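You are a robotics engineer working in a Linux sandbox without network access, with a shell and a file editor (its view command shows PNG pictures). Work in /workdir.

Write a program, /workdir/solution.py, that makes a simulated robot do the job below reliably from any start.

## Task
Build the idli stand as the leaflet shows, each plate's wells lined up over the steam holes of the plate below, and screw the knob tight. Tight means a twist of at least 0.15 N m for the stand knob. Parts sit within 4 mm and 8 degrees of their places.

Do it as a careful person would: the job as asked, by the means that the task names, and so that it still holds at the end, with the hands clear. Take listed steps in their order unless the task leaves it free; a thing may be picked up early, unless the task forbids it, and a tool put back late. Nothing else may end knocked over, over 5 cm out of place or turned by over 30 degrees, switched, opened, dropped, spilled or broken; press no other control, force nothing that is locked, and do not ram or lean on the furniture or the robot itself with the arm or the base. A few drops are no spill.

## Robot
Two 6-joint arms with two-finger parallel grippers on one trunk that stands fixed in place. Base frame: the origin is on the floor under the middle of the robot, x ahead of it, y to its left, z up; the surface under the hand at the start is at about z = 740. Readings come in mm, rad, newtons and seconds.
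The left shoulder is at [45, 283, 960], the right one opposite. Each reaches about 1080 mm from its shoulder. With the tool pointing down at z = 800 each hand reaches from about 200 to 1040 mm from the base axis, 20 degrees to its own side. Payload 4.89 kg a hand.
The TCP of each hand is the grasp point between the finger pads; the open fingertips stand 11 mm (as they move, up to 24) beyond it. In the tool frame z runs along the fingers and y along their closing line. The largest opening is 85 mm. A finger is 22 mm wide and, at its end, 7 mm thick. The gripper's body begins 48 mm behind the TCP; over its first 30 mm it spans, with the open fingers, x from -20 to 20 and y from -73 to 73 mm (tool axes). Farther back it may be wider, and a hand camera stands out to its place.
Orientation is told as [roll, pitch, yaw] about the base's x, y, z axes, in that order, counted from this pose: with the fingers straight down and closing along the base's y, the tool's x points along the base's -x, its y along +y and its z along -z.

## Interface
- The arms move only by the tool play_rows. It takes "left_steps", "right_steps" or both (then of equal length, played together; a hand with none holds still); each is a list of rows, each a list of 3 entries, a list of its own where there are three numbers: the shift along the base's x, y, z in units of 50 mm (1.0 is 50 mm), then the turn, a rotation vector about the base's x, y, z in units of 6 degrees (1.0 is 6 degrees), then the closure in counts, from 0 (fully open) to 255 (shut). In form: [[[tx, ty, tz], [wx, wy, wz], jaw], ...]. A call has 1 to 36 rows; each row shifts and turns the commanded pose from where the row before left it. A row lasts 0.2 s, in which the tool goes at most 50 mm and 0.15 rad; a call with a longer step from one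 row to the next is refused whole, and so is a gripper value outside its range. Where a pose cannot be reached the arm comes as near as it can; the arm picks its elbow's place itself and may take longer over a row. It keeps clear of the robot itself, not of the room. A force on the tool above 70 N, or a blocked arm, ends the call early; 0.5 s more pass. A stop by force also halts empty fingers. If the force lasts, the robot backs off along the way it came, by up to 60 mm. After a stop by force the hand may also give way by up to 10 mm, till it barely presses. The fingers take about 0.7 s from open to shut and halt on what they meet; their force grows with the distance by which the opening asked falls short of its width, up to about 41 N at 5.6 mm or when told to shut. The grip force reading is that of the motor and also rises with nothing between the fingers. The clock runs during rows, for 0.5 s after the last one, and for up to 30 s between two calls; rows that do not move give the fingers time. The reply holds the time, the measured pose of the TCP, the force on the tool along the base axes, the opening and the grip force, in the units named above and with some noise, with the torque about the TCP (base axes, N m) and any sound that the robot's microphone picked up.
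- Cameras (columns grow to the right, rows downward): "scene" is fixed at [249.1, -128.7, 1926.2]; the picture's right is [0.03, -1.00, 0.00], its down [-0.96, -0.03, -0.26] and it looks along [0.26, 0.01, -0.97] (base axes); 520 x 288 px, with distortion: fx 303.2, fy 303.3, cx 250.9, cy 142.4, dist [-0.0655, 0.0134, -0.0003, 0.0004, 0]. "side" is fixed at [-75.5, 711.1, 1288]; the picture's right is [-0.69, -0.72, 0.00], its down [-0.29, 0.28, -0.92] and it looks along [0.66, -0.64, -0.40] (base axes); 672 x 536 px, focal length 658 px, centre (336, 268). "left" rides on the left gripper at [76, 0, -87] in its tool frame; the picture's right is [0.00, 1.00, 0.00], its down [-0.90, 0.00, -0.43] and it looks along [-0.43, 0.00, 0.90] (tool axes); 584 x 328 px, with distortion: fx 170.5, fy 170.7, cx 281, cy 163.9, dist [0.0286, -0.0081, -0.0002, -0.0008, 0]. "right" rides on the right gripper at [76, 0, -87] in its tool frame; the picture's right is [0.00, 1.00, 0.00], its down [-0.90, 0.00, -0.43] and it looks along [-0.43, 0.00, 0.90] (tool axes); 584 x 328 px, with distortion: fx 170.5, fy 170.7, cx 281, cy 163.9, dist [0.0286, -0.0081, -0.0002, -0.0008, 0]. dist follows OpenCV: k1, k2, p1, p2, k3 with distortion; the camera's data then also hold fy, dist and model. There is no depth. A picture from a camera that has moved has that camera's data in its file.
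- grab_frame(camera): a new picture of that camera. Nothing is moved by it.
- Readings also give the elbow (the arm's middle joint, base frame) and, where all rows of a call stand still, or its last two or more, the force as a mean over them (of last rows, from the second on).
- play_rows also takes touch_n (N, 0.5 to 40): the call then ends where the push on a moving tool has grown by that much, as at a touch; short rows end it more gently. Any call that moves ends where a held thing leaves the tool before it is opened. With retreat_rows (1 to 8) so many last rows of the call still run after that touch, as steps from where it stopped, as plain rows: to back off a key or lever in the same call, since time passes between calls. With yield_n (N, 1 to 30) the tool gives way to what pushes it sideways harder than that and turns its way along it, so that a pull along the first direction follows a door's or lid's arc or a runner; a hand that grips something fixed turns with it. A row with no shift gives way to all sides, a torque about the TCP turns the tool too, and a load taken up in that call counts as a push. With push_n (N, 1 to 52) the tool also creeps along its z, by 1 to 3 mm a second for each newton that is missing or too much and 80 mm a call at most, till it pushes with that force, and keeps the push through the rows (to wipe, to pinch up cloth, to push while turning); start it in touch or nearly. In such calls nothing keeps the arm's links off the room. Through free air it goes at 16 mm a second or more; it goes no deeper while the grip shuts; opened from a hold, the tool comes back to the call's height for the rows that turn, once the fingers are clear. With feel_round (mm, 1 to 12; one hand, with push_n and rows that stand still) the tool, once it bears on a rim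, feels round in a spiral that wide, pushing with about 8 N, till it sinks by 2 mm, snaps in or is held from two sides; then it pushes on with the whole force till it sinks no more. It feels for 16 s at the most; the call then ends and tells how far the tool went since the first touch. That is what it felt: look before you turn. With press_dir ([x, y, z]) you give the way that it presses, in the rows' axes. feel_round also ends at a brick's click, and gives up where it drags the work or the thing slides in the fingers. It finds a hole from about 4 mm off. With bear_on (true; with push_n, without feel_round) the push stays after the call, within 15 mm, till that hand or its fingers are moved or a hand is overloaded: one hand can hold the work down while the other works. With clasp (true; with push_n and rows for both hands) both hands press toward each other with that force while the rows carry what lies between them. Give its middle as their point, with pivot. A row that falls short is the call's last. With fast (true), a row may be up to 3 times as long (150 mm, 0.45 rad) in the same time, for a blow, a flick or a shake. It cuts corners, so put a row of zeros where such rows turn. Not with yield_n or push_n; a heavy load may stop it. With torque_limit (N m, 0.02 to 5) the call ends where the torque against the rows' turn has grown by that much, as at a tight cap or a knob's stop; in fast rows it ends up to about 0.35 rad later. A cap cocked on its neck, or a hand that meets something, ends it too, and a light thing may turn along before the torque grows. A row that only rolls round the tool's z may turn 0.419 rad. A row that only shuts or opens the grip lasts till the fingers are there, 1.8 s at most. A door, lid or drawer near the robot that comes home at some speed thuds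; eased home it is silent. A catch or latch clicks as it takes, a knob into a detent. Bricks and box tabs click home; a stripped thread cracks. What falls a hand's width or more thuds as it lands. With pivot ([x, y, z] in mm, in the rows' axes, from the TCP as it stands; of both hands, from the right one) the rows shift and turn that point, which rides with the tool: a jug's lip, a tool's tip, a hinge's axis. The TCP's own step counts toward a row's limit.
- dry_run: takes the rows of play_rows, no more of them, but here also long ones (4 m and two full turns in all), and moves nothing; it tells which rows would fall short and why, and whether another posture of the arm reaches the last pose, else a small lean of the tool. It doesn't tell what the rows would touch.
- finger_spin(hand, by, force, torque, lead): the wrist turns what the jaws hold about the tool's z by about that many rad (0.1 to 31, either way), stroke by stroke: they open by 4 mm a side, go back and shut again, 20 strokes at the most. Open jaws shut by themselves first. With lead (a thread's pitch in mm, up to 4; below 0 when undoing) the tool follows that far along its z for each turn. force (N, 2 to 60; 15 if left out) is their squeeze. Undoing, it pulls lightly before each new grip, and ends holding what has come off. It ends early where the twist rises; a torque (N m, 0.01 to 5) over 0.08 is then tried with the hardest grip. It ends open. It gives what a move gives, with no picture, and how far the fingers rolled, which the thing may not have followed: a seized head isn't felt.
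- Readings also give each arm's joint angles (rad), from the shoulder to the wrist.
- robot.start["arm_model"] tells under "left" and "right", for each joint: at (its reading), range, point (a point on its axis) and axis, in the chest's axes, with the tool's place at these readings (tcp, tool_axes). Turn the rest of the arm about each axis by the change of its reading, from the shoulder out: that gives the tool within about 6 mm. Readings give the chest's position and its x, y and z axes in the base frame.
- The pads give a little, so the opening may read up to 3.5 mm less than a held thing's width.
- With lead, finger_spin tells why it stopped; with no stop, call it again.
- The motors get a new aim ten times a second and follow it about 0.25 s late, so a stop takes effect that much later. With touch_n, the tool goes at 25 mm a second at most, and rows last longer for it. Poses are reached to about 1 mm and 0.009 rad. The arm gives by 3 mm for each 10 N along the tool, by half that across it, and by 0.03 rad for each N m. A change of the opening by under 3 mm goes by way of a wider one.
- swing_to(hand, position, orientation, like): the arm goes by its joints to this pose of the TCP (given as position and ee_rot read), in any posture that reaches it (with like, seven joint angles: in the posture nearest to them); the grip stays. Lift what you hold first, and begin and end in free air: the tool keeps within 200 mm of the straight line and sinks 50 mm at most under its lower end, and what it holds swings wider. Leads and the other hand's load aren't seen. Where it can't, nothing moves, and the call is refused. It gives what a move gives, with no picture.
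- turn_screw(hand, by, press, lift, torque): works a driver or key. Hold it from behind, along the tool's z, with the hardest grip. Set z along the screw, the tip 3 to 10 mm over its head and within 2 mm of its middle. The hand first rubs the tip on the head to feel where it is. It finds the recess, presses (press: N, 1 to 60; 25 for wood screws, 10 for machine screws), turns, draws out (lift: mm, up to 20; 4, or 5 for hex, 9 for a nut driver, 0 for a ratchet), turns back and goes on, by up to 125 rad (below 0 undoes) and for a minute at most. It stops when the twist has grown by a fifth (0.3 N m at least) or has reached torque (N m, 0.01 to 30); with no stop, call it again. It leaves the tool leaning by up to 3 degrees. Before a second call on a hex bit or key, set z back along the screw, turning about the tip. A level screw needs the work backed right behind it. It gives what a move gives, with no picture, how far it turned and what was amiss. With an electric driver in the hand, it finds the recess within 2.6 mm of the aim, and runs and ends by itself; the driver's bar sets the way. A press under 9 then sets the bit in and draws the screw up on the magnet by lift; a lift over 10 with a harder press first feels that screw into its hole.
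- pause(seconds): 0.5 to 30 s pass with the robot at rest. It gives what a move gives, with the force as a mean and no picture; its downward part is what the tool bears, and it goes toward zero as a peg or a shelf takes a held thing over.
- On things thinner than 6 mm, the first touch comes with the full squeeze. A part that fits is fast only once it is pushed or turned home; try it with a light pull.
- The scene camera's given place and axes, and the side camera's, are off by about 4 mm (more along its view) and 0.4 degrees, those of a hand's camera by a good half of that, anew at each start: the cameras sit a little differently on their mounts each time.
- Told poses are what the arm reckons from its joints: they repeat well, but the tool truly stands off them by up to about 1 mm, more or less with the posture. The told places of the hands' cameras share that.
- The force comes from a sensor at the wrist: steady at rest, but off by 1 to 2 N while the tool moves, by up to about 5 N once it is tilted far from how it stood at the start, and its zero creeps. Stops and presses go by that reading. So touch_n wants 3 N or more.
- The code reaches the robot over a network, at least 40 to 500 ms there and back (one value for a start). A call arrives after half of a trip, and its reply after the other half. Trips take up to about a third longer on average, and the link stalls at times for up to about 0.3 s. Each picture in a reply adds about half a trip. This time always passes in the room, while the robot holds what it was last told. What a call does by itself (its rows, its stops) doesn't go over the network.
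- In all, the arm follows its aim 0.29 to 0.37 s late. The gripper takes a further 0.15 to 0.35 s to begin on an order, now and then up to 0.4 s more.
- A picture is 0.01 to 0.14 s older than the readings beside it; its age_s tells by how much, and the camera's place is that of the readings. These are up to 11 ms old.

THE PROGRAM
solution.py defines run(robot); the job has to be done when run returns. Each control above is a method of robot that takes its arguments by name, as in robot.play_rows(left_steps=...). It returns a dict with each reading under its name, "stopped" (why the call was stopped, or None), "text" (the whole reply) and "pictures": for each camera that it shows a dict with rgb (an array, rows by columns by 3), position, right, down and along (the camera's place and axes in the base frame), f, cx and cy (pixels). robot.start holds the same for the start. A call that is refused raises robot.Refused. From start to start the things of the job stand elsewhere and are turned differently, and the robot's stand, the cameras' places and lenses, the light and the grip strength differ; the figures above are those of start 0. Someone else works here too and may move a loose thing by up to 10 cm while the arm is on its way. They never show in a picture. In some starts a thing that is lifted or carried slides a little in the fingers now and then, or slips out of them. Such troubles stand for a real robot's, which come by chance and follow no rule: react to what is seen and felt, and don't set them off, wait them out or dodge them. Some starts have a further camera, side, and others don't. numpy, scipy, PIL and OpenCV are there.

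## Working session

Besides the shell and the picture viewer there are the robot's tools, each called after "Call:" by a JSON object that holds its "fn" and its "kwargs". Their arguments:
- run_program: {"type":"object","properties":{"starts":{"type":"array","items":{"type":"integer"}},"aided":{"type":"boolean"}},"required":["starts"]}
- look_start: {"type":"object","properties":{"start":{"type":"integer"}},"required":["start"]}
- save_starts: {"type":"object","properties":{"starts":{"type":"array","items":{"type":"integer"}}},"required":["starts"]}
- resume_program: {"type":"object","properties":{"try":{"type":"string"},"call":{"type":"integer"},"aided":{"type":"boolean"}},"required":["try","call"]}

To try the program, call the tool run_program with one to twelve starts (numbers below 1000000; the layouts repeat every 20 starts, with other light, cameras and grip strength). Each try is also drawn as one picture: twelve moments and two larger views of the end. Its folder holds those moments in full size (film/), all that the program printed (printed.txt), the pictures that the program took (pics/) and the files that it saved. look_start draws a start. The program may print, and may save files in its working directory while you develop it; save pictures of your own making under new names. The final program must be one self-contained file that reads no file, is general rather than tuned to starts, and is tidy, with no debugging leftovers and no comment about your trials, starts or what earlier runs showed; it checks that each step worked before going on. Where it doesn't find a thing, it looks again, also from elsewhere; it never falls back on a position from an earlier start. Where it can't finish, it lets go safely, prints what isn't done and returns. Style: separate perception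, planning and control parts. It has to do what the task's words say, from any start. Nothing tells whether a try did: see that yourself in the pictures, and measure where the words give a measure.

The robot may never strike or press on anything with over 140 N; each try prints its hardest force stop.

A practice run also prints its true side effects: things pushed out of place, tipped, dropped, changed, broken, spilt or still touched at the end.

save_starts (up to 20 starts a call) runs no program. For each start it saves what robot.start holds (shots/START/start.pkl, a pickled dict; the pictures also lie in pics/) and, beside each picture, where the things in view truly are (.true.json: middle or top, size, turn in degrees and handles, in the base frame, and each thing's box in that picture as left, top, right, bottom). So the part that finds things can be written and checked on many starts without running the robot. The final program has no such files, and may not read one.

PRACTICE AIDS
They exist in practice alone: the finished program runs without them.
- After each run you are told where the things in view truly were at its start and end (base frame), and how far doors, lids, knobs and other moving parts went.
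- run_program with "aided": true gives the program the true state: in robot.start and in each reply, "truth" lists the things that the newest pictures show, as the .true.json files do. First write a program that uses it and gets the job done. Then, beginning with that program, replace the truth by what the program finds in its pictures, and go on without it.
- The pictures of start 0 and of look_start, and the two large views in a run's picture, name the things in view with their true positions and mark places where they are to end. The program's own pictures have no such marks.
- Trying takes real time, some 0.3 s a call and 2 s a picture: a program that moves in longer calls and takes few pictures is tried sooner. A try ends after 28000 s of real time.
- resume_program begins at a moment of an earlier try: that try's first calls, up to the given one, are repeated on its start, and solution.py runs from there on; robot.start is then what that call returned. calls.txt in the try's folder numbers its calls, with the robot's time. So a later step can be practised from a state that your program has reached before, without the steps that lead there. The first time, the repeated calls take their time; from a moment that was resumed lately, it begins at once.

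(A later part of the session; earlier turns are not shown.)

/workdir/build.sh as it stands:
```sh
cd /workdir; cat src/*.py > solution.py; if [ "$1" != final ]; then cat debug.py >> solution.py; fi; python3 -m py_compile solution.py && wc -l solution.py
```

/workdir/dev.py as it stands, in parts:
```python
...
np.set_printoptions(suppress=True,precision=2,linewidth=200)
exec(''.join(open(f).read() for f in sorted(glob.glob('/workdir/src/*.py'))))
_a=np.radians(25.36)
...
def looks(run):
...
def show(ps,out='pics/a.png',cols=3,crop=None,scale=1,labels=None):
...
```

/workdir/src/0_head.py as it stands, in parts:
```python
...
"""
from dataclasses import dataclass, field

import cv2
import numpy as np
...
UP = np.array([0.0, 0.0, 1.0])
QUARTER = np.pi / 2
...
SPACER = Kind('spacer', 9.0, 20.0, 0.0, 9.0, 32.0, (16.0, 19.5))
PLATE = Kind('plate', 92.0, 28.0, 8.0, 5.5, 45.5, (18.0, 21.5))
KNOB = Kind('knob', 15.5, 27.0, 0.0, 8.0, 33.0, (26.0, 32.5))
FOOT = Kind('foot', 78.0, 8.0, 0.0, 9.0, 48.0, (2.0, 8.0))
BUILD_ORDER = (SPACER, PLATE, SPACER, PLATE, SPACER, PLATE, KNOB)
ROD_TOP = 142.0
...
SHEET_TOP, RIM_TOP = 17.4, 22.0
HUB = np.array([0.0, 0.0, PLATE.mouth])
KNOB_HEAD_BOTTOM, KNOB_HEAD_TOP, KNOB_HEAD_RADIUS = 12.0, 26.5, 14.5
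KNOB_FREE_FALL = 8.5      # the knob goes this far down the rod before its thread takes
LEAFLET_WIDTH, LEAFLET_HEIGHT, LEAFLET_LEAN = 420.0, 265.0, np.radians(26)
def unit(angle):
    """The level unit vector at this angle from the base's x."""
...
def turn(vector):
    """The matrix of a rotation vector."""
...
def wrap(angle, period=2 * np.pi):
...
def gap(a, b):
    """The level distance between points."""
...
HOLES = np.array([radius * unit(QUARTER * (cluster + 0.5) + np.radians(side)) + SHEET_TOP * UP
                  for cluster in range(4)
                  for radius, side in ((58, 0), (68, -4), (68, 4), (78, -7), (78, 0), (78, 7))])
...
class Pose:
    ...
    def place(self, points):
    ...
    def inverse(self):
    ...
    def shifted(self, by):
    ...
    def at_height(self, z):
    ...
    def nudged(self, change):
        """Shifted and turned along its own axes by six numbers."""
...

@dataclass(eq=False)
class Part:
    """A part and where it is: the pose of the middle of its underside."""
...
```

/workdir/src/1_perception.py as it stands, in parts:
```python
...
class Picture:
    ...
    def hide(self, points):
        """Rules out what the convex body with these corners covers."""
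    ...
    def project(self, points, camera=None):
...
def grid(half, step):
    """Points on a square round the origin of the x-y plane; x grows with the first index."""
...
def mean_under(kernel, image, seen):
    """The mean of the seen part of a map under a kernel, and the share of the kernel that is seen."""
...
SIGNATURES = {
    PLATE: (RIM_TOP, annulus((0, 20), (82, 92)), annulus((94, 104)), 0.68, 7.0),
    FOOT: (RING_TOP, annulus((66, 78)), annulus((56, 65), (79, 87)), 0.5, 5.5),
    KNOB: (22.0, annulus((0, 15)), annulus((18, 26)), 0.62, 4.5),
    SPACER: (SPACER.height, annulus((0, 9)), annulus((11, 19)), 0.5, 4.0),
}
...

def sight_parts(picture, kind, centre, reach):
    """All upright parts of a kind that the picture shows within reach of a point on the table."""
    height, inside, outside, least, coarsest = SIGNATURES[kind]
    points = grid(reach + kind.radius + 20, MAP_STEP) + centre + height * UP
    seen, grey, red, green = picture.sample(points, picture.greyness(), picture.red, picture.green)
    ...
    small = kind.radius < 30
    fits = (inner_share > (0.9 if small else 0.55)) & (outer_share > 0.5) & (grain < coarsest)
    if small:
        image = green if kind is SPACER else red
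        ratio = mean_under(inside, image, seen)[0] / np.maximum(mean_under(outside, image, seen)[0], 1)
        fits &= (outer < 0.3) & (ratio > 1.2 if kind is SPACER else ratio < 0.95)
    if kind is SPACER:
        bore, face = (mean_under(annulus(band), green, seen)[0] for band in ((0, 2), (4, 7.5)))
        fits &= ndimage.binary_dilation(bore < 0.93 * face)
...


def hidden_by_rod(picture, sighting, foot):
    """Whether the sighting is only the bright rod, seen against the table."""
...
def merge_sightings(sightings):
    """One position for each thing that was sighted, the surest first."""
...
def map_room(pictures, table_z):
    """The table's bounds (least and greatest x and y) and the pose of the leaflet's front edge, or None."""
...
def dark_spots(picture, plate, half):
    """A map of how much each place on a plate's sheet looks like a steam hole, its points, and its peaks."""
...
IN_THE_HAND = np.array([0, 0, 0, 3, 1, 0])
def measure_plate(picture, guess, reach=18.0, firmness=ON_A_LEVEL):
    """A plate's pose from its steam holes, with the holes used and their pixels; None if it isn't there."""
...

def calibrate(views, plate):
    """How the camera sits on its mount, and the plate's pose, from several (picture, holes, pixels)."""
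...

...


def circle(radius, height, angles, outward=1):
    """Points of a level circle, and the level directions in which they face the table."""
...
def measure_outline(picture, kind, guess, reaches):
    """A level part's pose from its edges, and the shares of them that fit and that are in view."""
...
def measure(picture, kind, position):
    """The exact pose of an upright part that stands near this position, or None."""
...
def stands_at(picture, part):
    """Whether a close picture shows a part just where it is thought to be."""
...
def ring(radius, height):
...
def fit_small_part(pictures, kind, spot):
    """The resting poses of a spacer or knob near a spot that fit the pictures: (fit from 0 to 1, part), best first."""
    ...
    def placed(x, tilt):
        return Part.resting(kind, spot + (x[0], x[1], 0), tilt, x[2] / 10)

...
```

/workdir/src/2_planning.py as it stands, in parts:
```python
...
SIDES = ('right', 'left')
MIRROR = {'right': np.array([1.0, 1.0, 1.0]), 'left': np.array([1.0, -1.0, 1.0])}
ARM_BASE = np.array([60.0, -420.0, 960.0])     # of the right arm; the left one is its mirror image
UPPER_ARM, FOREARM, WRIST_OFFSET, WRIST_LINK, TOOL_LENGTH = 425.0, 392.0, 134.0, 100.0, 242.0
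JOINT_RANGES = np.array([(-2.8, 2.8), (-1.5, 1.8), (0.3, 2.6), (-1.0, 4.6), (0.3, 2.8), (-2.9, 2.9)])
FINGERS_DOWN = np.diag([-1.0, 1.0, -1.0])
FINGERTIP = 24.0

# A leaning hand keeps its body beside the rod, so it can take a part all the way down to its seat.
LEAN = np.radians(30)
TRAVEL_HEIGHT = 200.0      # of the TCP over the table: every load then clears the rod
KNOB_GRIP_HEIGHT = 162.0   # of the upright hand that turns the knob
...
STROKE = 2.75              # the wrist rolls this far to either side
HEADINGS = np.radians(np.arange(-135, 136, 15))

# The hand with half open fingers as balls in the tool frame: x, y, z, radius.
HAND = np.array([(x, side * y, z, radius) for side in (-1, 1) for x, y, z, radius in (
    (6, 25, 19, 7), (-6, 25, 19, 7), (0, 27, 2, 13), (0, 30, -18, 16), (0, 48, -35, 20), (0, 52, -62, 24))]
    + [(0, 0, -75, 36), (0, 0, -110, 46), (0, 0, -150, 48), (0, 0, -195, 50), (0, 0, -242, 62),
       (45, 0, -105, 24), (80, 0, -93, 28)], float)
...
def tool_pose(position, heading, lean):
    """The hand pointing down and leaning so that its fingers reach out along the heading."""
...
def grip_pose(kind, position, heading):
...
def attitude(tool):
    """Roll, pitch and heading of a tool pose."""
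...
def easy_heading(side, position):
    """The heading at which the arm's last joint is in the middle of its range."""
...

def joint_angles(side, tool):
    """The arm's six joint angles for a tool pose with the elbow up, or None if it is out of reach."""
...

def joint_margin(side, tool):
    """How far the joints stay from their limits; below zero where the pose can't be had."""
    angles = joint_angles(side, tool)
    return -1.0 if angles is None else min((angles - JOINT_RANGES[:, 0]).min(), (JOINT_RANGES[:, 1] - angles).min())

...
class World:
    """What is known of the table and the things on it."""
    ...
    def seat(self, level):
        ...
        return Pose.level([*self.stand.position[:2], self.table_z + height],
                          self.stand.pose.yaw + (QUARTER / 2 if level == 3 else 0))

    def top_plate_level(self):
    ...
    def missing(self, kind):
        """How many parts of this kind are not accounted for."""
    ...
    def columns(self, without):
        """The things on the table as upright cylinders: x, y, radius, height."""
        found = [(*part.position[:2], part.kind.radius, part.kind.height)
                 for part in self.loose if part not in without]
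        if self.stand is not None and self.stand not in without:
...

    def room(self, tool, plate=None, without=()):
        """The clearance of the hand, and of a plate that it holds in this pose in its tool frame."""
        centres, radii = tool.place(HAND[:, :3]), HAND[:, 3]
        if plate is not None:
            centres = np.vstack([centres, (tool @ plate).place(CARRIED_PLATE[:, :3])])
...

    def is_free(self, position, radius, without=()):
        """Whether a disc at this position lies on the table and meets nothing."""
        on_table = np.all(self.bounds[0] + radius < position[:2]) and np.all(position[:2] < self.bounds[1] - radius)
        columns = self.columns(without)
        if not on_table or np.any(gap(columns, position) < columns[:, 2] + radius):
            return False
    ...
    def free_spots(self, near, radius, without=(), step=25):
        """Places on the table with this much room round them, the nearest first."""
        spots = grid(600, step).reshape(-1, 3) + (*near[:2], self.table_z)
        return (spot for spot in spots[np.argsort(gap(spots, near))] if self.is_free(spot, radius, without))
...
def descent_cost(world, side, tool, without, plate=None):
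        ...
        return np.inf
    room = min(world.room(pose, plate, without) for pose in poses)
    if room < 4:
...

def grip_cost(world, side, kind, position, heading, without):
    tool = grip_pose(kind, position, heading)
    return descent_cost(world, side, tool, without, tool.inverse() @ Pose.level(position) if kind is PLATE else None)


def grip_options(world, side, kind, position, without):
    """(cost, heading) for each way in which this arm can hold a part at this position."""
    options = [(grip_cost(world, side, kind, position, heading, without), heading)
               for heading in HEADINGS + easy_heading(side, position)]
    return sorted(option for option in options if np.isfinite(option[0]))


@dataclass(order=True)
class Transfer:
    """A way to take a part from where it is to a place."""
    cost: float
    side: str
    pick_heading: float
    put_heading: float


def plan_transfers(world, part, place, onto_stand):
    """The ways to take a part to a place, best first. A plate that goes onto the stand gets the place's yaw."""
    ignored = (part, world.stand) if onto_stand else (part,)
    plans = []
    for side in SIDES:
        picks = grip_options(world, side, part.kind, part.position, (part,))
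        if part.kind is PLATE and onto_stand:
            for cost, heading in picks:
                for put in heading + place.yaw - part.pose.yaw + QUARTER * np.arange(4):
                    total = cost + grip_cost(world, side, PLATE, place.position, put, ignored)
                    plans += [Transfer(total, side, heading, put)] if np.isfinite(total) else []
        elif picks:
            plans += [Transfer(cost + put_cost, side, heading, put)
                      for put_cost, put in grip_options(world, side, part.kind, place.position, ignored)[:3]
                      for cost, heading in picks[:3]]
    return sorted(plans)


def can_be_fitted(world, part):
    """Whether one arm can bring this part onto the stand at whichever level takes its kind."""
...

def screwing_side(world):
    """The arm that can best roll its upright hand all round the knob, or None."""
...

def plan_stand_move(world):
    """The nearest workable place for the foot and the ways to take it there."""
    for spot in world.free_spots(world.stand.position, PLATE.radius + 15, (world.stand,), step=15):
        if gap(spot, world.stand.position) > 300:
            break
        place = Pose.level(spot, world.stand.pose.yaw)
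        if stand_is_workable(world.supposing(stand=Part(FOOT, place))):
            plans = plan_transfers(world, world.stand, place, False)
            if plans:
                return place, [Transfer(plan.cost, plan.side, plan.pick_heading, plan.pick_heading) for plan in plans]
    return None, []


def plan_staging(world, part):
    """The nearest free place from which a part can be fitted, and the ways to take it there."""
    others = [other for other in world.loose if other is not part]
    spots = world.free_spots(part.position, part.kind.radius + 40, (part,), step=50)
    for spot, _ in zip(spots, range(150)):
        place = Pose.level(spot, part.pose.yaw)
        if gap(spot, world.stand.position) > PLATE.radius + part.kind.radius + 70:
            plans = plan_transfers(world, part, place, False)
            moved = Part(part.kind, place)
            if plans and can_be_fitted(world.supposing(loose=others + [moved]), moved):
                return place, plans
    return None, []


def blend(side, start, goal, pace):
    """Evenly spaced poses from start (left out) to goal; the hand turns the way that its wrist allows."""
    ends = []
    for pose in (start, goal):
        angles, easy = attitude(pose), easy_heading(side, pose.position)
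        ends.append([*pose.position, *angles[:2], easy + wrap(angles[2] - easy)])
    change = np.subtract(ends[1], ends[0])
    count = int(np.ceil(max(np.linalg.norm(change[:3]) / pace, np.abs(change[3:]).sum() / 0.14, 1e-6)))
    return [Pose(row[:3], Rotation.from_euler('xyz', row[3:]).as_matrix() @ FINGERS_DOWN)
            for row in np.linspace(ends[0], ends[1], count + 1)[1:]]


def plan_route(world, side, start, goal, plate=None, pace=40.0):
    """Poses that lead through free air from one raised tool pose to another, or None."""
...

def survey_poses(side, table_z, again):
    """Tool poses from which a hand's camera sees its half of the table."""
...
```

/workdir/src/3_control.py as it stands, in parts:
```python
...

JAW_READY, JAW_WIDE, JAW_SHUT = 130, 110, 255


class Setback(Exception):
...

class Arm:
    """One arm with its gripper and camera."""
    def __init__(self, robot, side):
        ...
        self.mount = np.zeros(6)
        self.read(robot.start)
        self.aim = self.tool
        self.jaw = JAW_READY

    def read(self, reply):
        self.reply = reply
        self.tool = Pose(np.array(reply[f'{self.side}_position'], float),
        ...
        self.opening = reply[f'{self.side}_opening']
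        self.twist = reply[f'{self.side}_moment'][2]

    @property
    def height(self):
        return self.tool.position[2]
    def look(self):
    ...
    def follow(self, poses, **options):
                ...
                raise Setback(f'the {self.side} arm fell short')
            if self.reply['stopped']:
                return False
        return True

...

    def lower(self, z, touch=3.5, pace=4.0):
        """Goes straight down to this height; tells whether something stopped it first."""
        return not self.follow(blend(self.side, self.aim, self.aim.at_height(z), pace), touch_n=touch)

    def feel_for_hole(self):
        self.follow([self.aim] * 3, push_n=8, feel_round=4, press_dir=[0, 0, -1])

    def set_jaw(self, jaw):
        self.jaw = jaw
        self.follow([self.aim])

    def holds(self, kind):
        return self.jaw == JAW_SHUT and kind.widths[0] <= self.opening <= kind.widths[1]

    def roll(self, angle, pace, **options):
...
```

```bash
cd /workdir && cat > t12.py <<'E'
from dev import *
L=looks('013_start29'); ps=[L[23],L[24]]
for p in ps:
    hold=Pose(*L[24].d['load'][1:]); im=p.data['rgb'][:,:,::-1].copy()
    _,_,spots=dark_spots(p,p.tool@hold,92)
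    for q in p.project((p.tool@hold).place(HOLES)): cv2.circle(im,tuple(np.rint(q).astype(int)),0,(0,255,0),-1)
    for q in spots: cv2.circle(im,tuple(np.rint(q).astype(int)),0,(255,0,255),-1)
    p.im=im
show(ps,cols=2,crop=(110,20,470,240),scale=2.3)
E
python3 t12.py
```

```text
(no output)
```

View /workdir/pics/a.png

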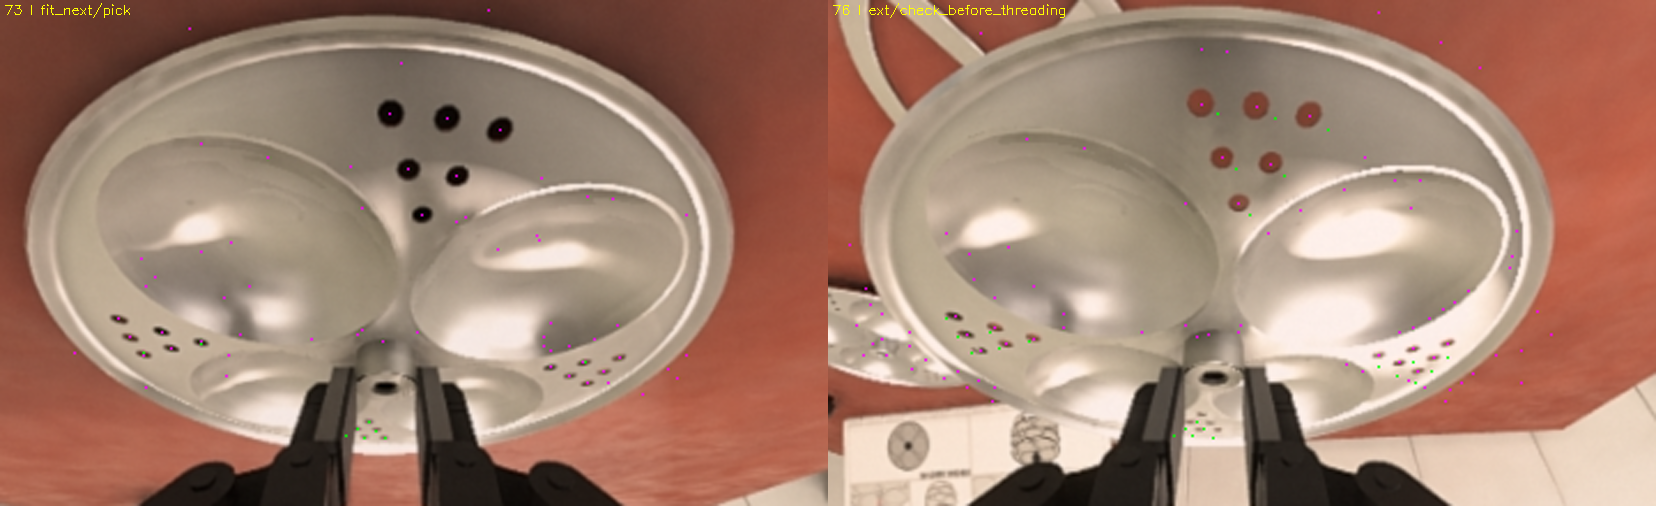

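```bash
cd /workdir && cp -r src src_013 && python3 - <<'E'
def sub(f,a,b):
    s=open(f).read(); assert s.count(a)==1,(f,a,s.count(a)); open(f,'w').write(s.replace(a,b))
def cut(f,a,b,new):
    s=open(f).read(); i=s.index(a); j=s.index(b,i) if b else len(s); open(f,'w').write(s[:i]+new+s[j:])
H,P,L,C,J=['src/'+n for n in ('0_head.py','1_perception.py','2_planning.py','3_control.py','4_job.py')]
cut(H,'''@dataclass(eq=False)
class Part:''',None,'''def rest_height(kind, axes):
    """How high the middle of a part is when it rests on the table, on an end or on its side."""
    if abs(axes[2, 2]) > 0.5:
        return kind.height / 2
    return KNOB_HEAD_RADIUS if kind is KNOB else kind.radius


@dataclass(eq=False)
class Part:
    """A part and where it is: the pose of the middle of its underside."""
    kind: Kind
    pose: Pose

    @staticmethod
    def resting(kind, spot, axes):
        """A part that rests on the table with its middle over this spot."""
        return Part(kind, Pose(spot + rest_height(kind, axes) * UP - kind.height / 2 * axes[:, 2], axes))

    @property
    def position(self):
        return self.pose.position

    @property
    def middle(self):
        return self.pose.place(self.kind.height / 2 * UP)

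    @property
    def upright(self):
        return self.pose.tilt < 0.05

''')
sub(P,"return Part.resting(kind, spot + (x[0], x[1], 0), tilt, x[2] / 10)","return Part.resting(kind, spot + (x[0], x[1], 0), turn(x[2] / 10 * UP) @ turn([0, tilt, 0]))")
sub(P,'''def sight_parts(picture, kind, centre, reach):
    """All upright parts of a kind that the picture shows within reach of a point on the table."""
    height, inside, outside, least, coarsest = SIGNATURES[kind]
''','''def sight_parts(picture, kind, centre, reach, fallen=False):
    """All parts of a kind that the picture shows within reach of a point on the table."""
    height, inside, outside, least, coarsest = SIGNATURES[kind]
    if fallen:
        height, least = 0.7 * height, 0.75 * least
''')
sub(P,'''    fits = (inner_share > (0.9 if small else 0.55)) & (outer_share > 0.5) & (grain < coarsest)
    if small:
        image = green if kind is SPACER else red
        ratio = mean_under(inside, image, seen)[0] / np.maximum(mean_under(outside, image, seen)[0], 1)
        fits &= (outer < 0.3) & (ratio > 1.2 if kind is SPACER else ratio < 0.95)
    if kind is SPACER:
''','''    fits = (inner_share > (0.9 if small and not fallen else 0.55)) & (outer_share > 0.45) & (grain < coarsest)
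    if small:
        image = green if kind is SPACER else red
        ratio = mean_under(inside, image, seen)[0] / np.maximum(mean_under(outside, image, seen)[0], 1)
        fits &= (outer < 0.3) & (ratio > 1.2 if kind is SPACER else ratio < 0.95)
    if kind is SPACER and not fallen:
''')
sub(P,'''        if kind is PLATE and False''','') if False else None

# ---------------- planning
cut(L,'def joint_angles(side, tool):','def joint_margin','''def solve_arm(side, tool):
    """The arm's six joint angles for a tool pose with the elbow up, and the middles of its wrist's housings."""
    across, _, along = (tool.axes * MIRROR[side][:, None]).T
    wrist = tool.position * MIRROR[side] - TOOL_LENGTH * along - ARM_BASE
    radius = np.hypot(wrist[0], wrist[1])
    if radius < 1.5 * WRIST_OFFSET:
        return None, np.empty((0, 3))
    pan = np.arctan2(wrist[1], wrist[0]) - np.arcsin(WRIST_OFFSET / radius)
    out, sideways = unit(pan), unit(pan + QUARTER)
    link = np.cross(along, sideways)
    link /= np.linalg.norm(link)
    joint = wrist - WRIST_LINK * link
    housings = (ARM_BASE + joint - np.outer((0, 0.5, 1), WRIST_OFFSET * sideways)) * MIRROR[side]
    ahead, high = joint @ out, joint[2]
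    cosine = (ahead ** 2 + high ** 2 - UPPER_ARM ** 2 - FOREARM ** 2) / (2 * UPPER_ARM * FOREARM)
    if abs(cosine) > 1:
        return None, housings
    elbow = np.arccos(cosine)
    shoulder = np.arctan2(ahead, high) - np.arctan2(FOREARM * np.sin(elbow), UPPER_ARM + FOREARM * cosine)
    return np.array([pan, shoulder, elbow, shoulder + elbow + QUARTER - np.arctan2(link @ out, link[2]),
                     np.arccos(along @ sideways),
                     np.arctan2(across @ np.cross(link, along), -across @ link)]), housings


''')
sub(L,"    angles = joint_angles(side, tool)\n","    angles = solve_arm(side, tool)[0]\n")
sub(L,"found = [(*part.position[:2], part.kind.radius, part.kind.height)\n                 for part in self.loose if part not in without]",
      "found = [(*part.middle[:2], part.kind.radius + 4 * (not part.upright), 2 * (part.middle[2] - self.table_z))\n                 for part in self.loose if part not in without]")
cut(L,"    def room(self, tool, plate=None, without=()):","        if plate is not None:",'''    def room(self, side, tool, plate=None, without=()):
        """The clearance of an arm's wrist and hand, and of a plate that it holds in this pose in its tool frame."""
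        housings = solve_arm(side, tool)[1]
        centres = np.vstack([tool.place(HAND[:, :3]), housings])
        radii = np.append(HAND[:, 3], [HOUSING_RADIUS] * len(housings))
''')
s=open(L).read()
s=s.replace("world.room(","world.room(side, ").replace("UPPER_ARM, FOREARM, WRIST_OFFSET, WRIST_LINK, TOOL_LENGTH = 425.0, 392.0, 134.0, 100.0, 242.0\n","UPPER_ARM, FOREARM, WRIST_OFFSET, WRIST_LINK, TOOL_LENGTH = 425.0, 392.0, 134.0, 100.0, 242.0\nHOUSING_RADIUS = 52.0\n")
s=s.replace("FINGERTIP = 24.0\n","FINGERTIP, FINGER_HALF_WIDTH = 24.0, 11.0\nCAMERA = np.array([76.0, 0.0, -87.0])\n")
s=s.replace("self.stand.pose.yaw + (QUARTER / 2 if level == 3 else 0))","self.stand.pose.yaw + PLATE_TURNS.get(level, 0.0))")
s=s.replace("HEADINGS = np.radians(np.arange(-135, 136, 15))\n","HEADINGS = np.radians(np.arange(-135, 136, 15))\n\n# The middle plate's wells go over the holes of the one below. The top plate gets a lead, as the knob drags it.\nPLATE_TURNS = {3: QUARTER / 2, 5: np.radians(1.5)}\n")
open(L,'w').write(s)
cut(L,'def grip_cost(','def screwing_side','''def grip_cost(world, side, kind, position, heading, without):
    tool = grip_pose(kind, position, heading)
    return descent_cost(world, side, tool, without, tool.inverse() @ Pose.level(position) if kind is PLATE else None)


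def grip_options(world, side, kind, position, without):
    """(cost, heading) for each way in which this arm can hold a part at this position."""
    options = [(grip_cost(world, side, kind, position, heading, without), heading)
               for heading in HEADINGS + easy_heading(side, position)]
    return sorted(option for option in options if np.isfinite(option[0]))


@dataclass(order=True)
class Transfer:
    """A way to take a part elsewhere: the arm, and its tool's poses at the two ends."""
    cost: float
    side: str
    pick: Pose = field(compare=False)
    put: Pose = field(compare=False)


def plan_fitting(world, part, seat, without):
    """The ways to take an upright part to its seat on the stand, best first. A plate gets the seat's yaw."""
    kind, plans = part.kind, []
    for side in SIDES:
        picks = grip_options(world, side, kind, part.position, without)
        if kind is PLATE:
            pairs = [(cost + grip_cost(world, side, kind, seat.position, put, (part, world.stand)), pick, put)
                     for cost, pick in picks for put in pick + seat.yaw - part.pose.yaw + QUARTER * np.arange(4)]
        else:
            puts = grip_options(world, side, kind, seat.position, (part, world.stand)) if picks else []
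            pairs = [(cost + put_cost, pick, put) for cost, pick in picks[:3] for put_cost, put in puts[:3]]
        plans += [Transfer(cost, side, grip_pose(kind, part.position, pick), grip_pose(kind, seat.position, put))
                  for cost, pick, put in pairs if np.isfinite(cost)]
    return sorted(plans)


def can_be_fitted(world, part):
    """Whether one arm can bring this part onto the stand at whichever level takes its kind."""
    levels = [level for level, kind in enumerate(BUILD_ORDER) if kind is part.kind and level >= len(world.stack)]
    return part.upright and all(
        plan_fitting(world.supposing(stack=list(BUILD_ORDER[:level])), part, world.seat(level), (part,))
        for level in levels)


''')
cut(L,'def plan_stand_move','def blend','''def plan_stand_move(world):
    """The ways to take the foot to the nearest place where it is workable."""
    start = world.stand.position
    grips = [(cost, side, heading) for side in SIDES
             for cost, heading in grip_options(world, side, FOOT, start, (world.stand,))]
    for spot in world.free_spots(start, PLATE.radius + 15, (world.stand,), step=15):
        if gap(spot, start) > 300:
            break
        if stand_is_workable(world.supposing(stand=Part(FOOT, Pose.level(spot, world.stand.pose.yaw)))):
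            plans = [Transfer(cost + grip_cost(world, side, FOOT, spot, heading, (world.stand,)), side,
                              grip_pose(FOOT, start, heading), grip_pose(FOOT, spot, heading))
                     for cost, side, heading in grips]
            if any(np.isfinite(plan.cost) for plan in plans):
                return sorted(plan for plan in plans if np.isfinite(plan.cost))
    return []


def low_grip(part, heading, lean, shift=0.0):
    """The hand at a small part, with the fingers as far down as the table lets them go."""
    depth = rest_height(part.kind, part.pose.axes) - 2.5 - FINGER_HALF_WIDTH * abs(np.sin(lean))
    tips = part.middle + shift * unit(heading) - depth * UP
    return tool_pose(tips, heading, lean).nudged([0, 0, 0.5 - FINGERTIP, 0, 0, 0])


def axis_heading(part):
    """The direction in which the top of a lying part points; None if the part stands on an end."""
    axis = part.pose.axes[:, 2]
    return np.arctan2(axis[1], axis[0]) if abs(axis[2]) < 0.5 else None


def righting_grips(part):
    """Grips from which the hand can tip a fallen small part a quarter turn toward upright; with its axes then."""
    top = axis_heading(part)
    if top is None:
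        downs = np.radians(np.arange(0, 360, 30))
    else:
        downs = [top + np.pi, top] if part.kind is SPACER else [top + np.pi]
    for down in downs:
        axes = turn(QUARTER * unit(down + QUARTER)) @ part.pose.axes
        for lean in np.radians((30, 38, 52, 60)):
            shift = rest_height(part.kind, axes) - 2.5 - FINGER_HALF_WIDTH * np.cos(lean)
            flip = lean > QUARTER / 2     # at the steeper of its two leans the hand has its camera on top
            sign = -1 if flip else 1
            yield low_grip(part, down + flip * np.pi, sign * lean, sign * shift), axes


def plain_grips(part):
    """Grips for moving a part without tipping it, though a plate is levelled; with its axes then."""
    headings = np.radians(np.arange(0, 360, 15))
    if part.kind is PLATE:
        for heading in headings:
            yield part.pose @ grip_pose(PLATE, np.zeros(3), heading), np.eye(3)
        return
    top = axis_heading(part)
    for heading in headings if top is None else top + QUARTER * np.arange(4):
        for lean in (LEAN, 0, -LEAN):
            yield low_grip(part, heading, lean), part.pose.axes


def can_be_righted(world, part):
    return any(descent_cost(world, side, tool, (part,)) < 2.5 for tool, _ in righting_grips(part) for side in SIDES)


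def plan_put(world, part, side, pick, axes):
    """The cost and the tool pose for setting a gripped part down, with these axes, at a better place nearby."""
    kind, hold = part.kind, pick.inverse() @ part.pose
    others = [other for other in world.loose if other is not part]
    spots = (spot for spot in world.free_spots(part.middle, max(75, kind.radius + 30), (part,), step=50)
             if gap(spot, world.stand.position) > PLATE.radius + kind.radius + 70)
    for spot in islice(spots, 120):
        options = []
        for spin in np.radians(np.arange(0, 360, 30)):
            moved = Part.resting(kind, spot, turn(spin * UP) @ axes)
            put = moved.pose @ hold.inverse()
            if kind is SPACER and moved.pose.tilt > 3:
                moved = Part(kind, Pose.level(spot))
            options.append((descent_cost(world, side, put, (part,), hold if kind is PLATE else None), put, moved))
        for cost, put, moved in sorted(options, key=lambda option: option[0])[:1 if moved.upright else 6]:
            then = world.supposing(loose=others + [moved])
            if cost < 2.5 and (can_be_fitted(then, moved) if moved.upright else can_be_righted(then, moved)):
                return cost, put
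    return np.inf, None


def plan_rearranging(world, part):
    """The ways to stand a part up, or else to move it to where it can be stood up or fetched; best first."""
    fallen = part.kind is not PLATE and not part.upright
    plans = []
    for penalty, grips in ((0, list(righting_grips(part)) if fallen else []), (10, list(plain_grips(part)))):
        for side in SIDES:
            plate = part.kind is PLATE
            picks = [(descent_cost(world, side, tool, (part,), tool.inverse() @ part.pose if plate else None),
                      tool, axes) for tool, axes in grips]
            for cost, tool, axes in sorted(picks, key=lambda pick: pick[0])[:2]:
                put_cost, put = plan_put(world, part, side, tool, axes) if np.isfinite(cost) else (np.inf, None)
                if put is not None:
                    plans.append(Transfer(penalty + cost + put_cost, side, tool, put))
    return sorted(plans)


''')
sub(L,'def survey_poses(','''def viewing_poses(world, side, spot, count):
    """Raised tool poses that show a spot on the table from sides as far apart as the arm allows."""
    options = [tool_pose([*(spot + ahead * unit(heading))[:2], world.table_z + TRAVEL_HEIGHT], heading, lean)
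               for heading in HEADINGS[1:-1] + easy_heading(side, spot) for ahead, lean in ((-25, LEAN), (30, 0))]
    costs = [descent_cost(world, side, tool, ()) for tool in options]
    options = [options[i] for i in np.argsort(costs) if np.isfinite(costs[i])]
    chosen = options[:1]
    while len(chosen) < min(count, len(options)):
        chosen.append(max(options, key=lambda tool: min(np.linalg.norm(tool.place(CAMERA) - other.place(CAMERA))
                                                        for other in chosen)))
    return chosen


def survey_poses(''')
sub(H,"from dataclasses import dataclass, field\n","from dataclasses import dataclass, field\nfrom itertools import islice\n")

# ---------------- control
sub(C,'''class Arm:''','''class Slip(Setback):
    """What the hand held has left it."""


class Arm:''')
sub(C,'''            if self.reply['stopped']:
                return False
''','''            if 'left the tool' in (self.reply['stopped'] or ''):
                raise Slip(f'a part slipped out of the {self.side} hand')
            if self.reply['stopped']:
                return False
''')
cut(C,"    def lower(self","    def feel_for_hole",'''    def lower(self, z, touch=3.5, pace=4.0):
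        """Goes straight down to this height; tells whether it met something first, twice at the same height."""
        last = np.inf
        while not self.follow(blend(self.side, self.aim, self.aim.at_height(z), pace), touch_n=touch):
            if last - self.height < 0.8:
                return True
            last, touch = self.height, min(touch + 2, 8)
        return False

''')
sub(C,'''    def holds(self, kind):
        return self.jaw == JAW_SHUT and kind.widths[0] <= self.opening <= kind.widths[1]
''','''    def holds(self, kind, slack=0.0):
        return self.jaw == JAW_SHUT and kind.widths[0] - slack <= self.opening <= kind.widths[1] + slack
''')
E
cat > src/4_job.py <<'E'

# ======================================================================================================
# The job
# ======================================================================================================

TIGHT_ENOUGH, TIGHT_AIM = 0.24, 0.32     # N m
MOST_ASKEW = np.radians(2.5)             # a plate that is further off is turned again
MOST_SETBACKS = 30


class Unfinished(Exception):
    """The job can't be taken any further."""


@dataclass
class Load:
    """A part in a hand."""
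    part: Part
    hold: Pose      # the part's pose in the tool frame
    grip: Pose      # where the tool was when it took the part


class Builder:
    def __init__(self, robot):
        self.arms = {side: Arm(robot, side) for side in SIDES}
        self.arm = self.arms['right']     # the arm at work; the other one rests
        self.world = World()
        self.load = None
        self.uncalibrated = list(SIDES)
        self.stand_seen_by = None         # the arm whose camera measured the stand last
        self.left_on_rod = None           # 'seated' or 'maybe' until the part that left the hand there is checked
        self.setbacks = 0
        self.tight = False

    # ---- Getting about -------------------------------------------------------------------------------

    def raised(self, tool):
        return tool.at_height(self.world.table_z + TRAVEL_HEIGHT)

    def rise(self):
        above = self.raised(self.arm.aim)
        if self.arm.aim.position[2] < above.position[2] - 1:
            self.arm.move(above, pace=30)

    def travel(self, goal):
        self.rise()
        plate = self.load.hold if self.load and self.load.part.kind is PLATE else None
        route = plan_route(self.world, self.arm.side, self.arm.aim, goal, plate)
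        if route is None:
            raise Setback(f'no free way for the {self.arm.side} arm')
        self.arm.run(route)

    def rest(self):
        self.travel(resting_pose(self.arm.side, self.world.table_z))

    def use(self, side):
        if side != self.arm.side:
            self.rest()
            self.arm = self.arms[side]

    def look_from(self, tool):
        self.travel(tool)
        return self.arm.look()

    # ---- Looking -------------------------------------------------------------------------------------

    def survey(self):
        """Finds the table, the leaflet and all parts that are not on the stand."""
        world, pictures = self.world, []
        for again in (False, True):
            for side in sorted(SIDES, key=lambda side: side != self.arm.side):
                self.use(side)
                pictures += [self.look_from(tool) for tool in survey_poses(side, world.table_z, again)]
            if self.uncalibrated:
                world.bounds, world.leaflet = map_room(pictures, world.table_z)
            if not world.stack:
                feet = self.sight(pictures, FOOT, 600)
                world.stand = Part(FOOT, Pose.level(feet[0])) if feet else None
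            world.loose = []
            for kind in (PLATE, KNOB, SPACER):
                self.take_note(kind, self.sight(pictures, kind, 600))
            for kind in (KNOB, SPACER):
                if world.missing(kind) and world.stand:
                    self.take_note(kind, self.sight([self.masked(picture) for picture in pictures], kind, 600, True))
            if world.stand and not any(world.missing(kind) for kind in BUILD_ORDER):
                return
        lacking = [kind.name for kind in (PLATE, SPACER, KNOB) if world.missing(kind)] if world.stand else ['foot']
        raise Unfinished('not found: ' + ', '.join(lacking))

    def take_note(self, kind, spots):
        """Adds the parts at these spots to the loose ones, as far as they are new and missing."""
        for spot in spots:
            known = any(gap(spot, part.middle) < 20 for part in self.world.loose if part.kind is not PLATE)
            if self.world.missing(kind) and not known:
                self.world.loose.append(Part(kind, Pose.level(spot)))

    def masked(self, picture):
        """A picture with the plates, the stand and the leaflet ruled out."""
        picture = copy(picture)
        picture.clear = picture.clear.copy()
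        for body in self.world.large_bodies():
            picture.hide(body)
        return picture

    def sight(self, pictures, kind, reach, fallen=False, centre=None):
        """Where the pictures show parts of a kind, the stand's own parts aside."""
        world, sightings = self.world, []
        for picture in pictures:
            middle = picture.tool.position + (100, 0, 0) if centre is None else centre
            sightings += [sighting for sighting in sight_parts(picture, kind, world.on_table(middle), reach, fallen)
                          if world.has_on_table(sighting.position) and not self.is_stand(picture, sighting)]
        return merge_sightings(sightings)

    def is_stand(self, picture, sighting):
        stand = self.world.stand
        if stand is None or sighting.kind is FOOT:
            return False
        if sighting.kind is PLATE:
            return gap(sighting.position, stand.position) < 150
        return hidden_by_rod(picture, sighting, stand.position)

    def refresh(self, picture, centre):
        """Takes note of loose parts near a point that are no longer where they were."""
        for kind in (PLATE, SPACER, KNOB):
            parts = [part for part in self.world.loose if part.kind is kind]
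            seen = self.sight([picture], kind, 220, centre=centre)
            near = max(12, kind.radius / 3)
            astray = [part for part in parts if not any(gap(part.middle, spot) < near for spot in seen)]
            for spot in seen:
                if astray and not any(gap(part.middle, spot) < near for part in parts):
                    part = min(astray, key=lambda part: gap(part.middle, spot))
                    if gap(part.middle, spot) < 160:
                        part.pose = Pose.level(spot)
                        astray.remove(part)

    def locate(self, part, grip):
        """Looks at an upright part from above a grip and notes exactly where it is. Gives the grip for that place."""
        for _ in range(3):
            before = part.position
            picture = self.look_from(self.raised(grip))
            if part is self.world.stand:
                self.find_stand(picture)
            else:
                self.refresh(picture, before)
                pose = measure(picture if part.kind is PLATE else self.masked(picture), part.kind, part.position)
                if not pose:
                    self.world.loose.remove(part)
                    raise Setback(f'a {part.kind.name} is not where it was')
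                part.pose = pose
            grip = grip.shifted(part.position - before)
            if gap(part.position, before) < 25:
                return grip
            if not np.isfinite(descent_cost(self.world, self.arm.side, grip, (part,))):
                break
        raise Setback(f'a {part.kind.name} has been moved')

    def inspect(self, part):
        """Looks at a spacer or knob from several sides and notes how it lies."""
        world = self.world
        spot = world.on_table(part.middle)
        views = {side: viewing_poses(world, side, spot, 3) for side in SIDES}
        self.use(max(SIDES, key=lambda side: spread(views[side]) + 60 * (side == self.arm.side)))
        poses = sorted(views[self.arm.side], key=lambda tool: wrap(attitude(tool)[2] - easy_heading(self.arm.side, spot)))
        pictures = [self.masked(self.look_from(tool)) for tool in poses]
        seen = self.sight(pictures, part.kind, 30, True, spot)
        fit, found = fit_small_part(pictures, part.kind, min(seen, key=lambda other: gap(other, spot), default=spot))[0]
        self.dbg = fit
        if fit < 0.65:
            world.loose.remove(part)
            raise Setback(f'a {part.kind.name} is not where it was')
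        part.pose = found.pose

    def find_stand(self, picture):
        """Notes where the stand is, from its foot or from its top plate."""
        world = self.world
        level = world.top_plate_level()
        self.stand_seen_by = None
        if level is None:
            feet = sight_parts(picture, FOOT, world.stand.position, 150)
            pose = feet and measure(picture, FOOT, max(feet, key=lambda sighting: sighting.score).position)
            yaw = pose and pose.yaw
        else:
            seat = world.seat(level)
            pose = plate_on_seat(picture, seat)
            yaw = pose and world.stand.pose.yaw + wrap(pose.yaw - seat.yaw, QUARTER)
        if not pose:
            raise Setback('the stand is not where it was')
        shift = gap(pose.position, world.stand.position)
        world.stand.pose = Pose.level(world.on_table(pose.position), yaw)
        self.stand_seen_by = self.arm.side if shift < 25 else None

    def look_at_stand(self, first=None):
        """Measures the stand with the working arm's camera, from this tool pose and if need be from others."""
        for attempt in range(4):
            views = viewing_poses(self.world, self.arm.side, self.world.stand.position, 4)
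            if first is None and not views:
                break
            with suppress(Setback):
                self.find_stand(self.look_from(first or views[attempt % len(views)]))
                if self.stand_seen_by == self.arm.side:
                    return
            first = None
        raise Setback('the stand cannot be made out')

    def calibrate(self, side):
        """Feels the table's height and learns from a plate's holes how this arm's camera sits."""
        world = self.world
        plates = [part for part in world.loose if part.kind is PLATE]
        plate = max(plates, key=lambda part: (len(calibration_poses(world, side, part)),
                                              -gap(part.position, (ARM_BASE + (550, 100, 0)) * MIRROR[side])))
        if len(calibration_poses(world, side, plate)) < 3:
            return
        self.use(side)
        self.feel_table(plate.position)
        for _ in range(2):
            views, poses = [], []
            for tool in calibration_poses(world, side, plate):
                picture = self.look_from(tool)
                if not views:
                    self.refresh(picture, plate.position)
                found = measure_plate(picture, poses[0] if poses else plate.pose)
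                if found:
                    poses.append(Pose.level(world.on_table(found[0].position), found[0].yaw))
                    views.append((picture, *found[1:]))
            if len(views) >= 3:
                mount, pose, error = calibrate(views, poses[0])
                if error < 0.6:
                    self.arm.mount, plate.pose = mount, pose.at_height(world.table_z)
                    return

    def feel_table(self, near):
        """Touches the bare table with the fingertips and takes its height from that."""
        world, arm = self.world, self.arm
        tools = (tool_pose(spot + (FINGERTIP + 15) * UP, easy_heading(arm.side, spot), 0)
                 for spot in world.free_spots(near, 70))
        tool = next((tool for tool in tools if descent_cost(world, arm.side, tool, ()) < 1.2), None)
        if tool is None:
            return
        arm.jaw = JAW_SHUT
        self.travel(self.raised(tool))
        arm.move(tool)
        if arm.lower(tool.position[2] - 35, pace=2.5):
            world.table_z = arm.height - FINGERTIP
            for part in [world.stand, *world.loose]:
                part.pose = part.pose.at_height(world.table_z)
        arm.move(tool)
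        arm.jaw = JAW_READY

    # ---- Picking up and setting down -----------------------------------------------------------------

    def choose(self, plans, kind):
        """The best of some transfers that the robot's own check allows. Its arm is then the one at work."""
        refusals = dict.fromkeys(SIDES, 0)
        for plan in plans:
            if refusals[plan.side] < 6:
                self.use(plan.side)
                if self.arm.would_reach([self.raised(plan.pick), plan.pick, self.raised(plan.pick),
                                         self.raised(plan.put), plan.put]):
                    return plan
                refusals[plan.side] += 1
        raise Setback(f'no arm can carry the {kind.name}')

    def approach(self, kind, grip):
        """Brings the open fingers to just over a grip."""
        self.arm.jaw = ready_jaw(kind)
        self.travel(self.raised(grip))
        self.arm.move(grip.shifted(30 * UP), pace=35)

    def grasp(self, kind, grip, slack=0.0):
        """Feels its way down to a grip and shuts the fingers; tells whether they hold such a part."""
        arm = self.arm
        if arm.lower(grip.position[2], touch=4, pace=5):
            if arm.height > grip.position[2] + 3:
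                raise Setback(f'the fingers met something over the {kind.name}')
            arm.move(arm.aim.shifted(0.8 * UP))
        arm.set_jaw(JAW_SHUT)
        return arm.holds(kind, slack)

    def pick(self, part, grip, check=True):
        """Takes hold of a part that has just been looked at."""
        arm, kind = self.arm, part.kind
        self.approach(kind, grip)
        if check and not stands_at(arm.look(), part):
            raise Setback(f'the {kind.name} is no longer under the hand')
        if not self.grasp(kind, grip, slack=0 if check else 4):
            raise Setback(f'the fingers closed to {arm.opening} mm, which is no {kind.name}')
        hold = arm.tool.inverse() @ part.pose
        self.load = Load(part, hold.shifted([0, -arm.tool.inverse().place(part.middle)[1], 0]), arm.tool)
        if part in self.world.loose:
            self.world.loose.remove(part)
        if kind is PLATE:
            self.load.hold = self.held_plate(arm.look()) or self.load.hold

    def held_plate(self, picture):
        found = measure_plate(picture, picture.tool @ self.load.hold, reach=8, firmness=IN_THE_HAND)
        return found and picture.tool.inverse() @ found[0]

    def let_go(self):
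        """Opens the fingers and takes the hand away, back and up."""
        arm = self.arm
        arm.set_jaw(min(arm.jaw, ready_jaw(KNOB if arm.opening > 24 else SPACER)))
        self.load = None
        arm.move(arm.aim.shifted(-20 * arm.aim.axes[:, 2]), pace=20)
        self.rise()

    def set_down(self, tool):
        """Takes the load to where the tool has this pose, feels for the table and lets go."""
        arm, load = self.arm, self.load
        kind = load.part.kind
        if kind is FOOT:
            arm.move(arm.aim.shifted(10 * UP), tool.shifted(10 * UP), pace=10)
        else:
            self.travel(self.raised(tool))
            arm.move(tool.shifted(30 * UP), pace=30)
        arm.lower(tool.position[2] - 6, pace=4)
        part = load.part
        part.pose = tool @ load.hold
        if part.pose.tilt < 0.3 or kind is SPACER and part.pose.tilt > 2.8:
            part.pose = Pose.level(self.world.on_table(part.middle), part.pose.yaw)
        if kind is not FOOT:
            self.world.loose.append(part)
        self.let_go()

    def relocate(self, part, plans):
        if not plans:
            raise Setback(f'the {part.kind.name} lies where no hand can take it')
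        plan = self.choose(plans, part.kind)
        usual = part.upright and part.kind in (PLATE, FOOT)
        self.pick(part, self.locate(part, plan.pick) if usual else plan.pick, check=usual)
        self.set_down(plan.put)

    def make_room(self):
        """Moves the foot if the arms can't work at it, and parts that the stand would later get in the way of."""
        world = self.world
        if not stand_is_workable(world):
            print('moving the foot to where both arms can work at it')
            self.relocate(world.stand, plan_stand_move(world))
        for part in list(world.loose):
            plans = part.upright and not can_be_fitted(world, part) and plan_rearranging(world, part)
            if plans:
                print(f'moving a {part.kind.name} to where it can be fetched')
                if part.kind is not PLATE:
                    self.inspect(part)
                self.relocate(part, plan_rearranging(world, part))

    # ---- Building ------------------------------------------------------------------------------------

    def fit_next(self):
        """Brings the next part of the leaflet's order onto the rod, or into a state from which it can be."""
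        world = self.world
        level = len(world.stack)
        kind, seat = BUILD_ORDER[level], world.seat(level)
        parts = sorted((part for part in world.loose if part.kind is kind), key=lambda part: gap(part.middle, seat.position))
        part = next((part for part in parts if part.upright and plan_fitting(world, part, seat, (part,))), parts[0])
        if kind is not PLATE and self.setbacks:
            self.inspect(part)
        plans = part.upright and plan_fitting(world, part, seat, (part,))
        if not plans:
            print(f'moving a {kind.name} to where it can be fetched' if part.upright else f'righting a {kind.name}')
            return self.relocate(part, plan_rearranging(world, part))
        plan = self.choose(plans, kind)
        if kind is PLATE:
            if self.stand_seen_by != plan.side:
                self.look_at_stand(self.raised(plan.put))
            self.locate(part, plan.pick)
            plans = plan_fitting(world, part, world.seat(level), (part,))
            plan = self.choose([other for other in plans if other.side == plan.side], kind)
        self.pick(part, self.locate(part, plan.pick))
        over = self.raised(plan.put)
        self.travel(beside(world, plan.side, over, self.arm.aim, self.load.hold) if kind is PLATE else over)
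        self.check_before_threading()
        self.thread(plan.put)

    def check_before_threading(self):
        """Looks where the stand is, and whether a plate still sits in the fingers as it did."""
        world, load = self.world, self.load
        picture = self.arm.look()
        if load.part.kind is not PLATE:
            return self.find_stand(picture)
        hold = self.held_plate(picture)
        slide = hold and load.hold.inverse() @ hold
        if not hold or np.linalg.norm(slide.place(HUB) - HUB) > 3 or slide.tilt > 0.06:
            raise Setback('the plate has slid in the fingers')
        if np.linalg.norm(slide.place(HUB) - HUB) > 1.8 or abs(slide.yaw) > 0.03:
            load.hold = hold
        picture.hide((picture.tool @ hold).place(ring(PLATE.radius + 2, RIM_TOP)))
        level = world.top_plate_level()
        kind, expected = (FOOT, world.stand.pose) if level is None else (PLATE, world.seat(level))
        pose, fitting, seen = measure_outline(picture, kind, expected, (5, 3, 2))
        if seen > 0.1 and (fitting < 0.3 or gap(pose.position, expected.position) > 7):
            self.stand_seen_by = None
            raise Setback('the stand is not where it was')

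    def seated_tool(self, near):
        """The tool pose, close to this one, at which the load sits on its seat."""
        seat, hold = self.world.seat(len(self.world.stack)), self.load.hold
        yaw = (near @ hold).yaw
        if self.load.part.kind is PLATE:
            yaw += wrap(seat.yaw - yaw, QUARTER)
        return Pose.level(seat.position, yaw) @ hold.inverse()

    def thread(self, near):
        """Lowers the load over the rod until it rests on its seat, and lets go."""
        world, arm, kind = self.world, self.arm, self.load.part.kind
        tool = self.seated_tool(near)
        seat_z = tool.position[2]
        entry_z = seat_z + world.table_z + ROD_TOP - world.seat(len(world.stack)).position[2] - kind.mouth
        inside_z = entry_z - (5.5 if kind is KNOB else 10)
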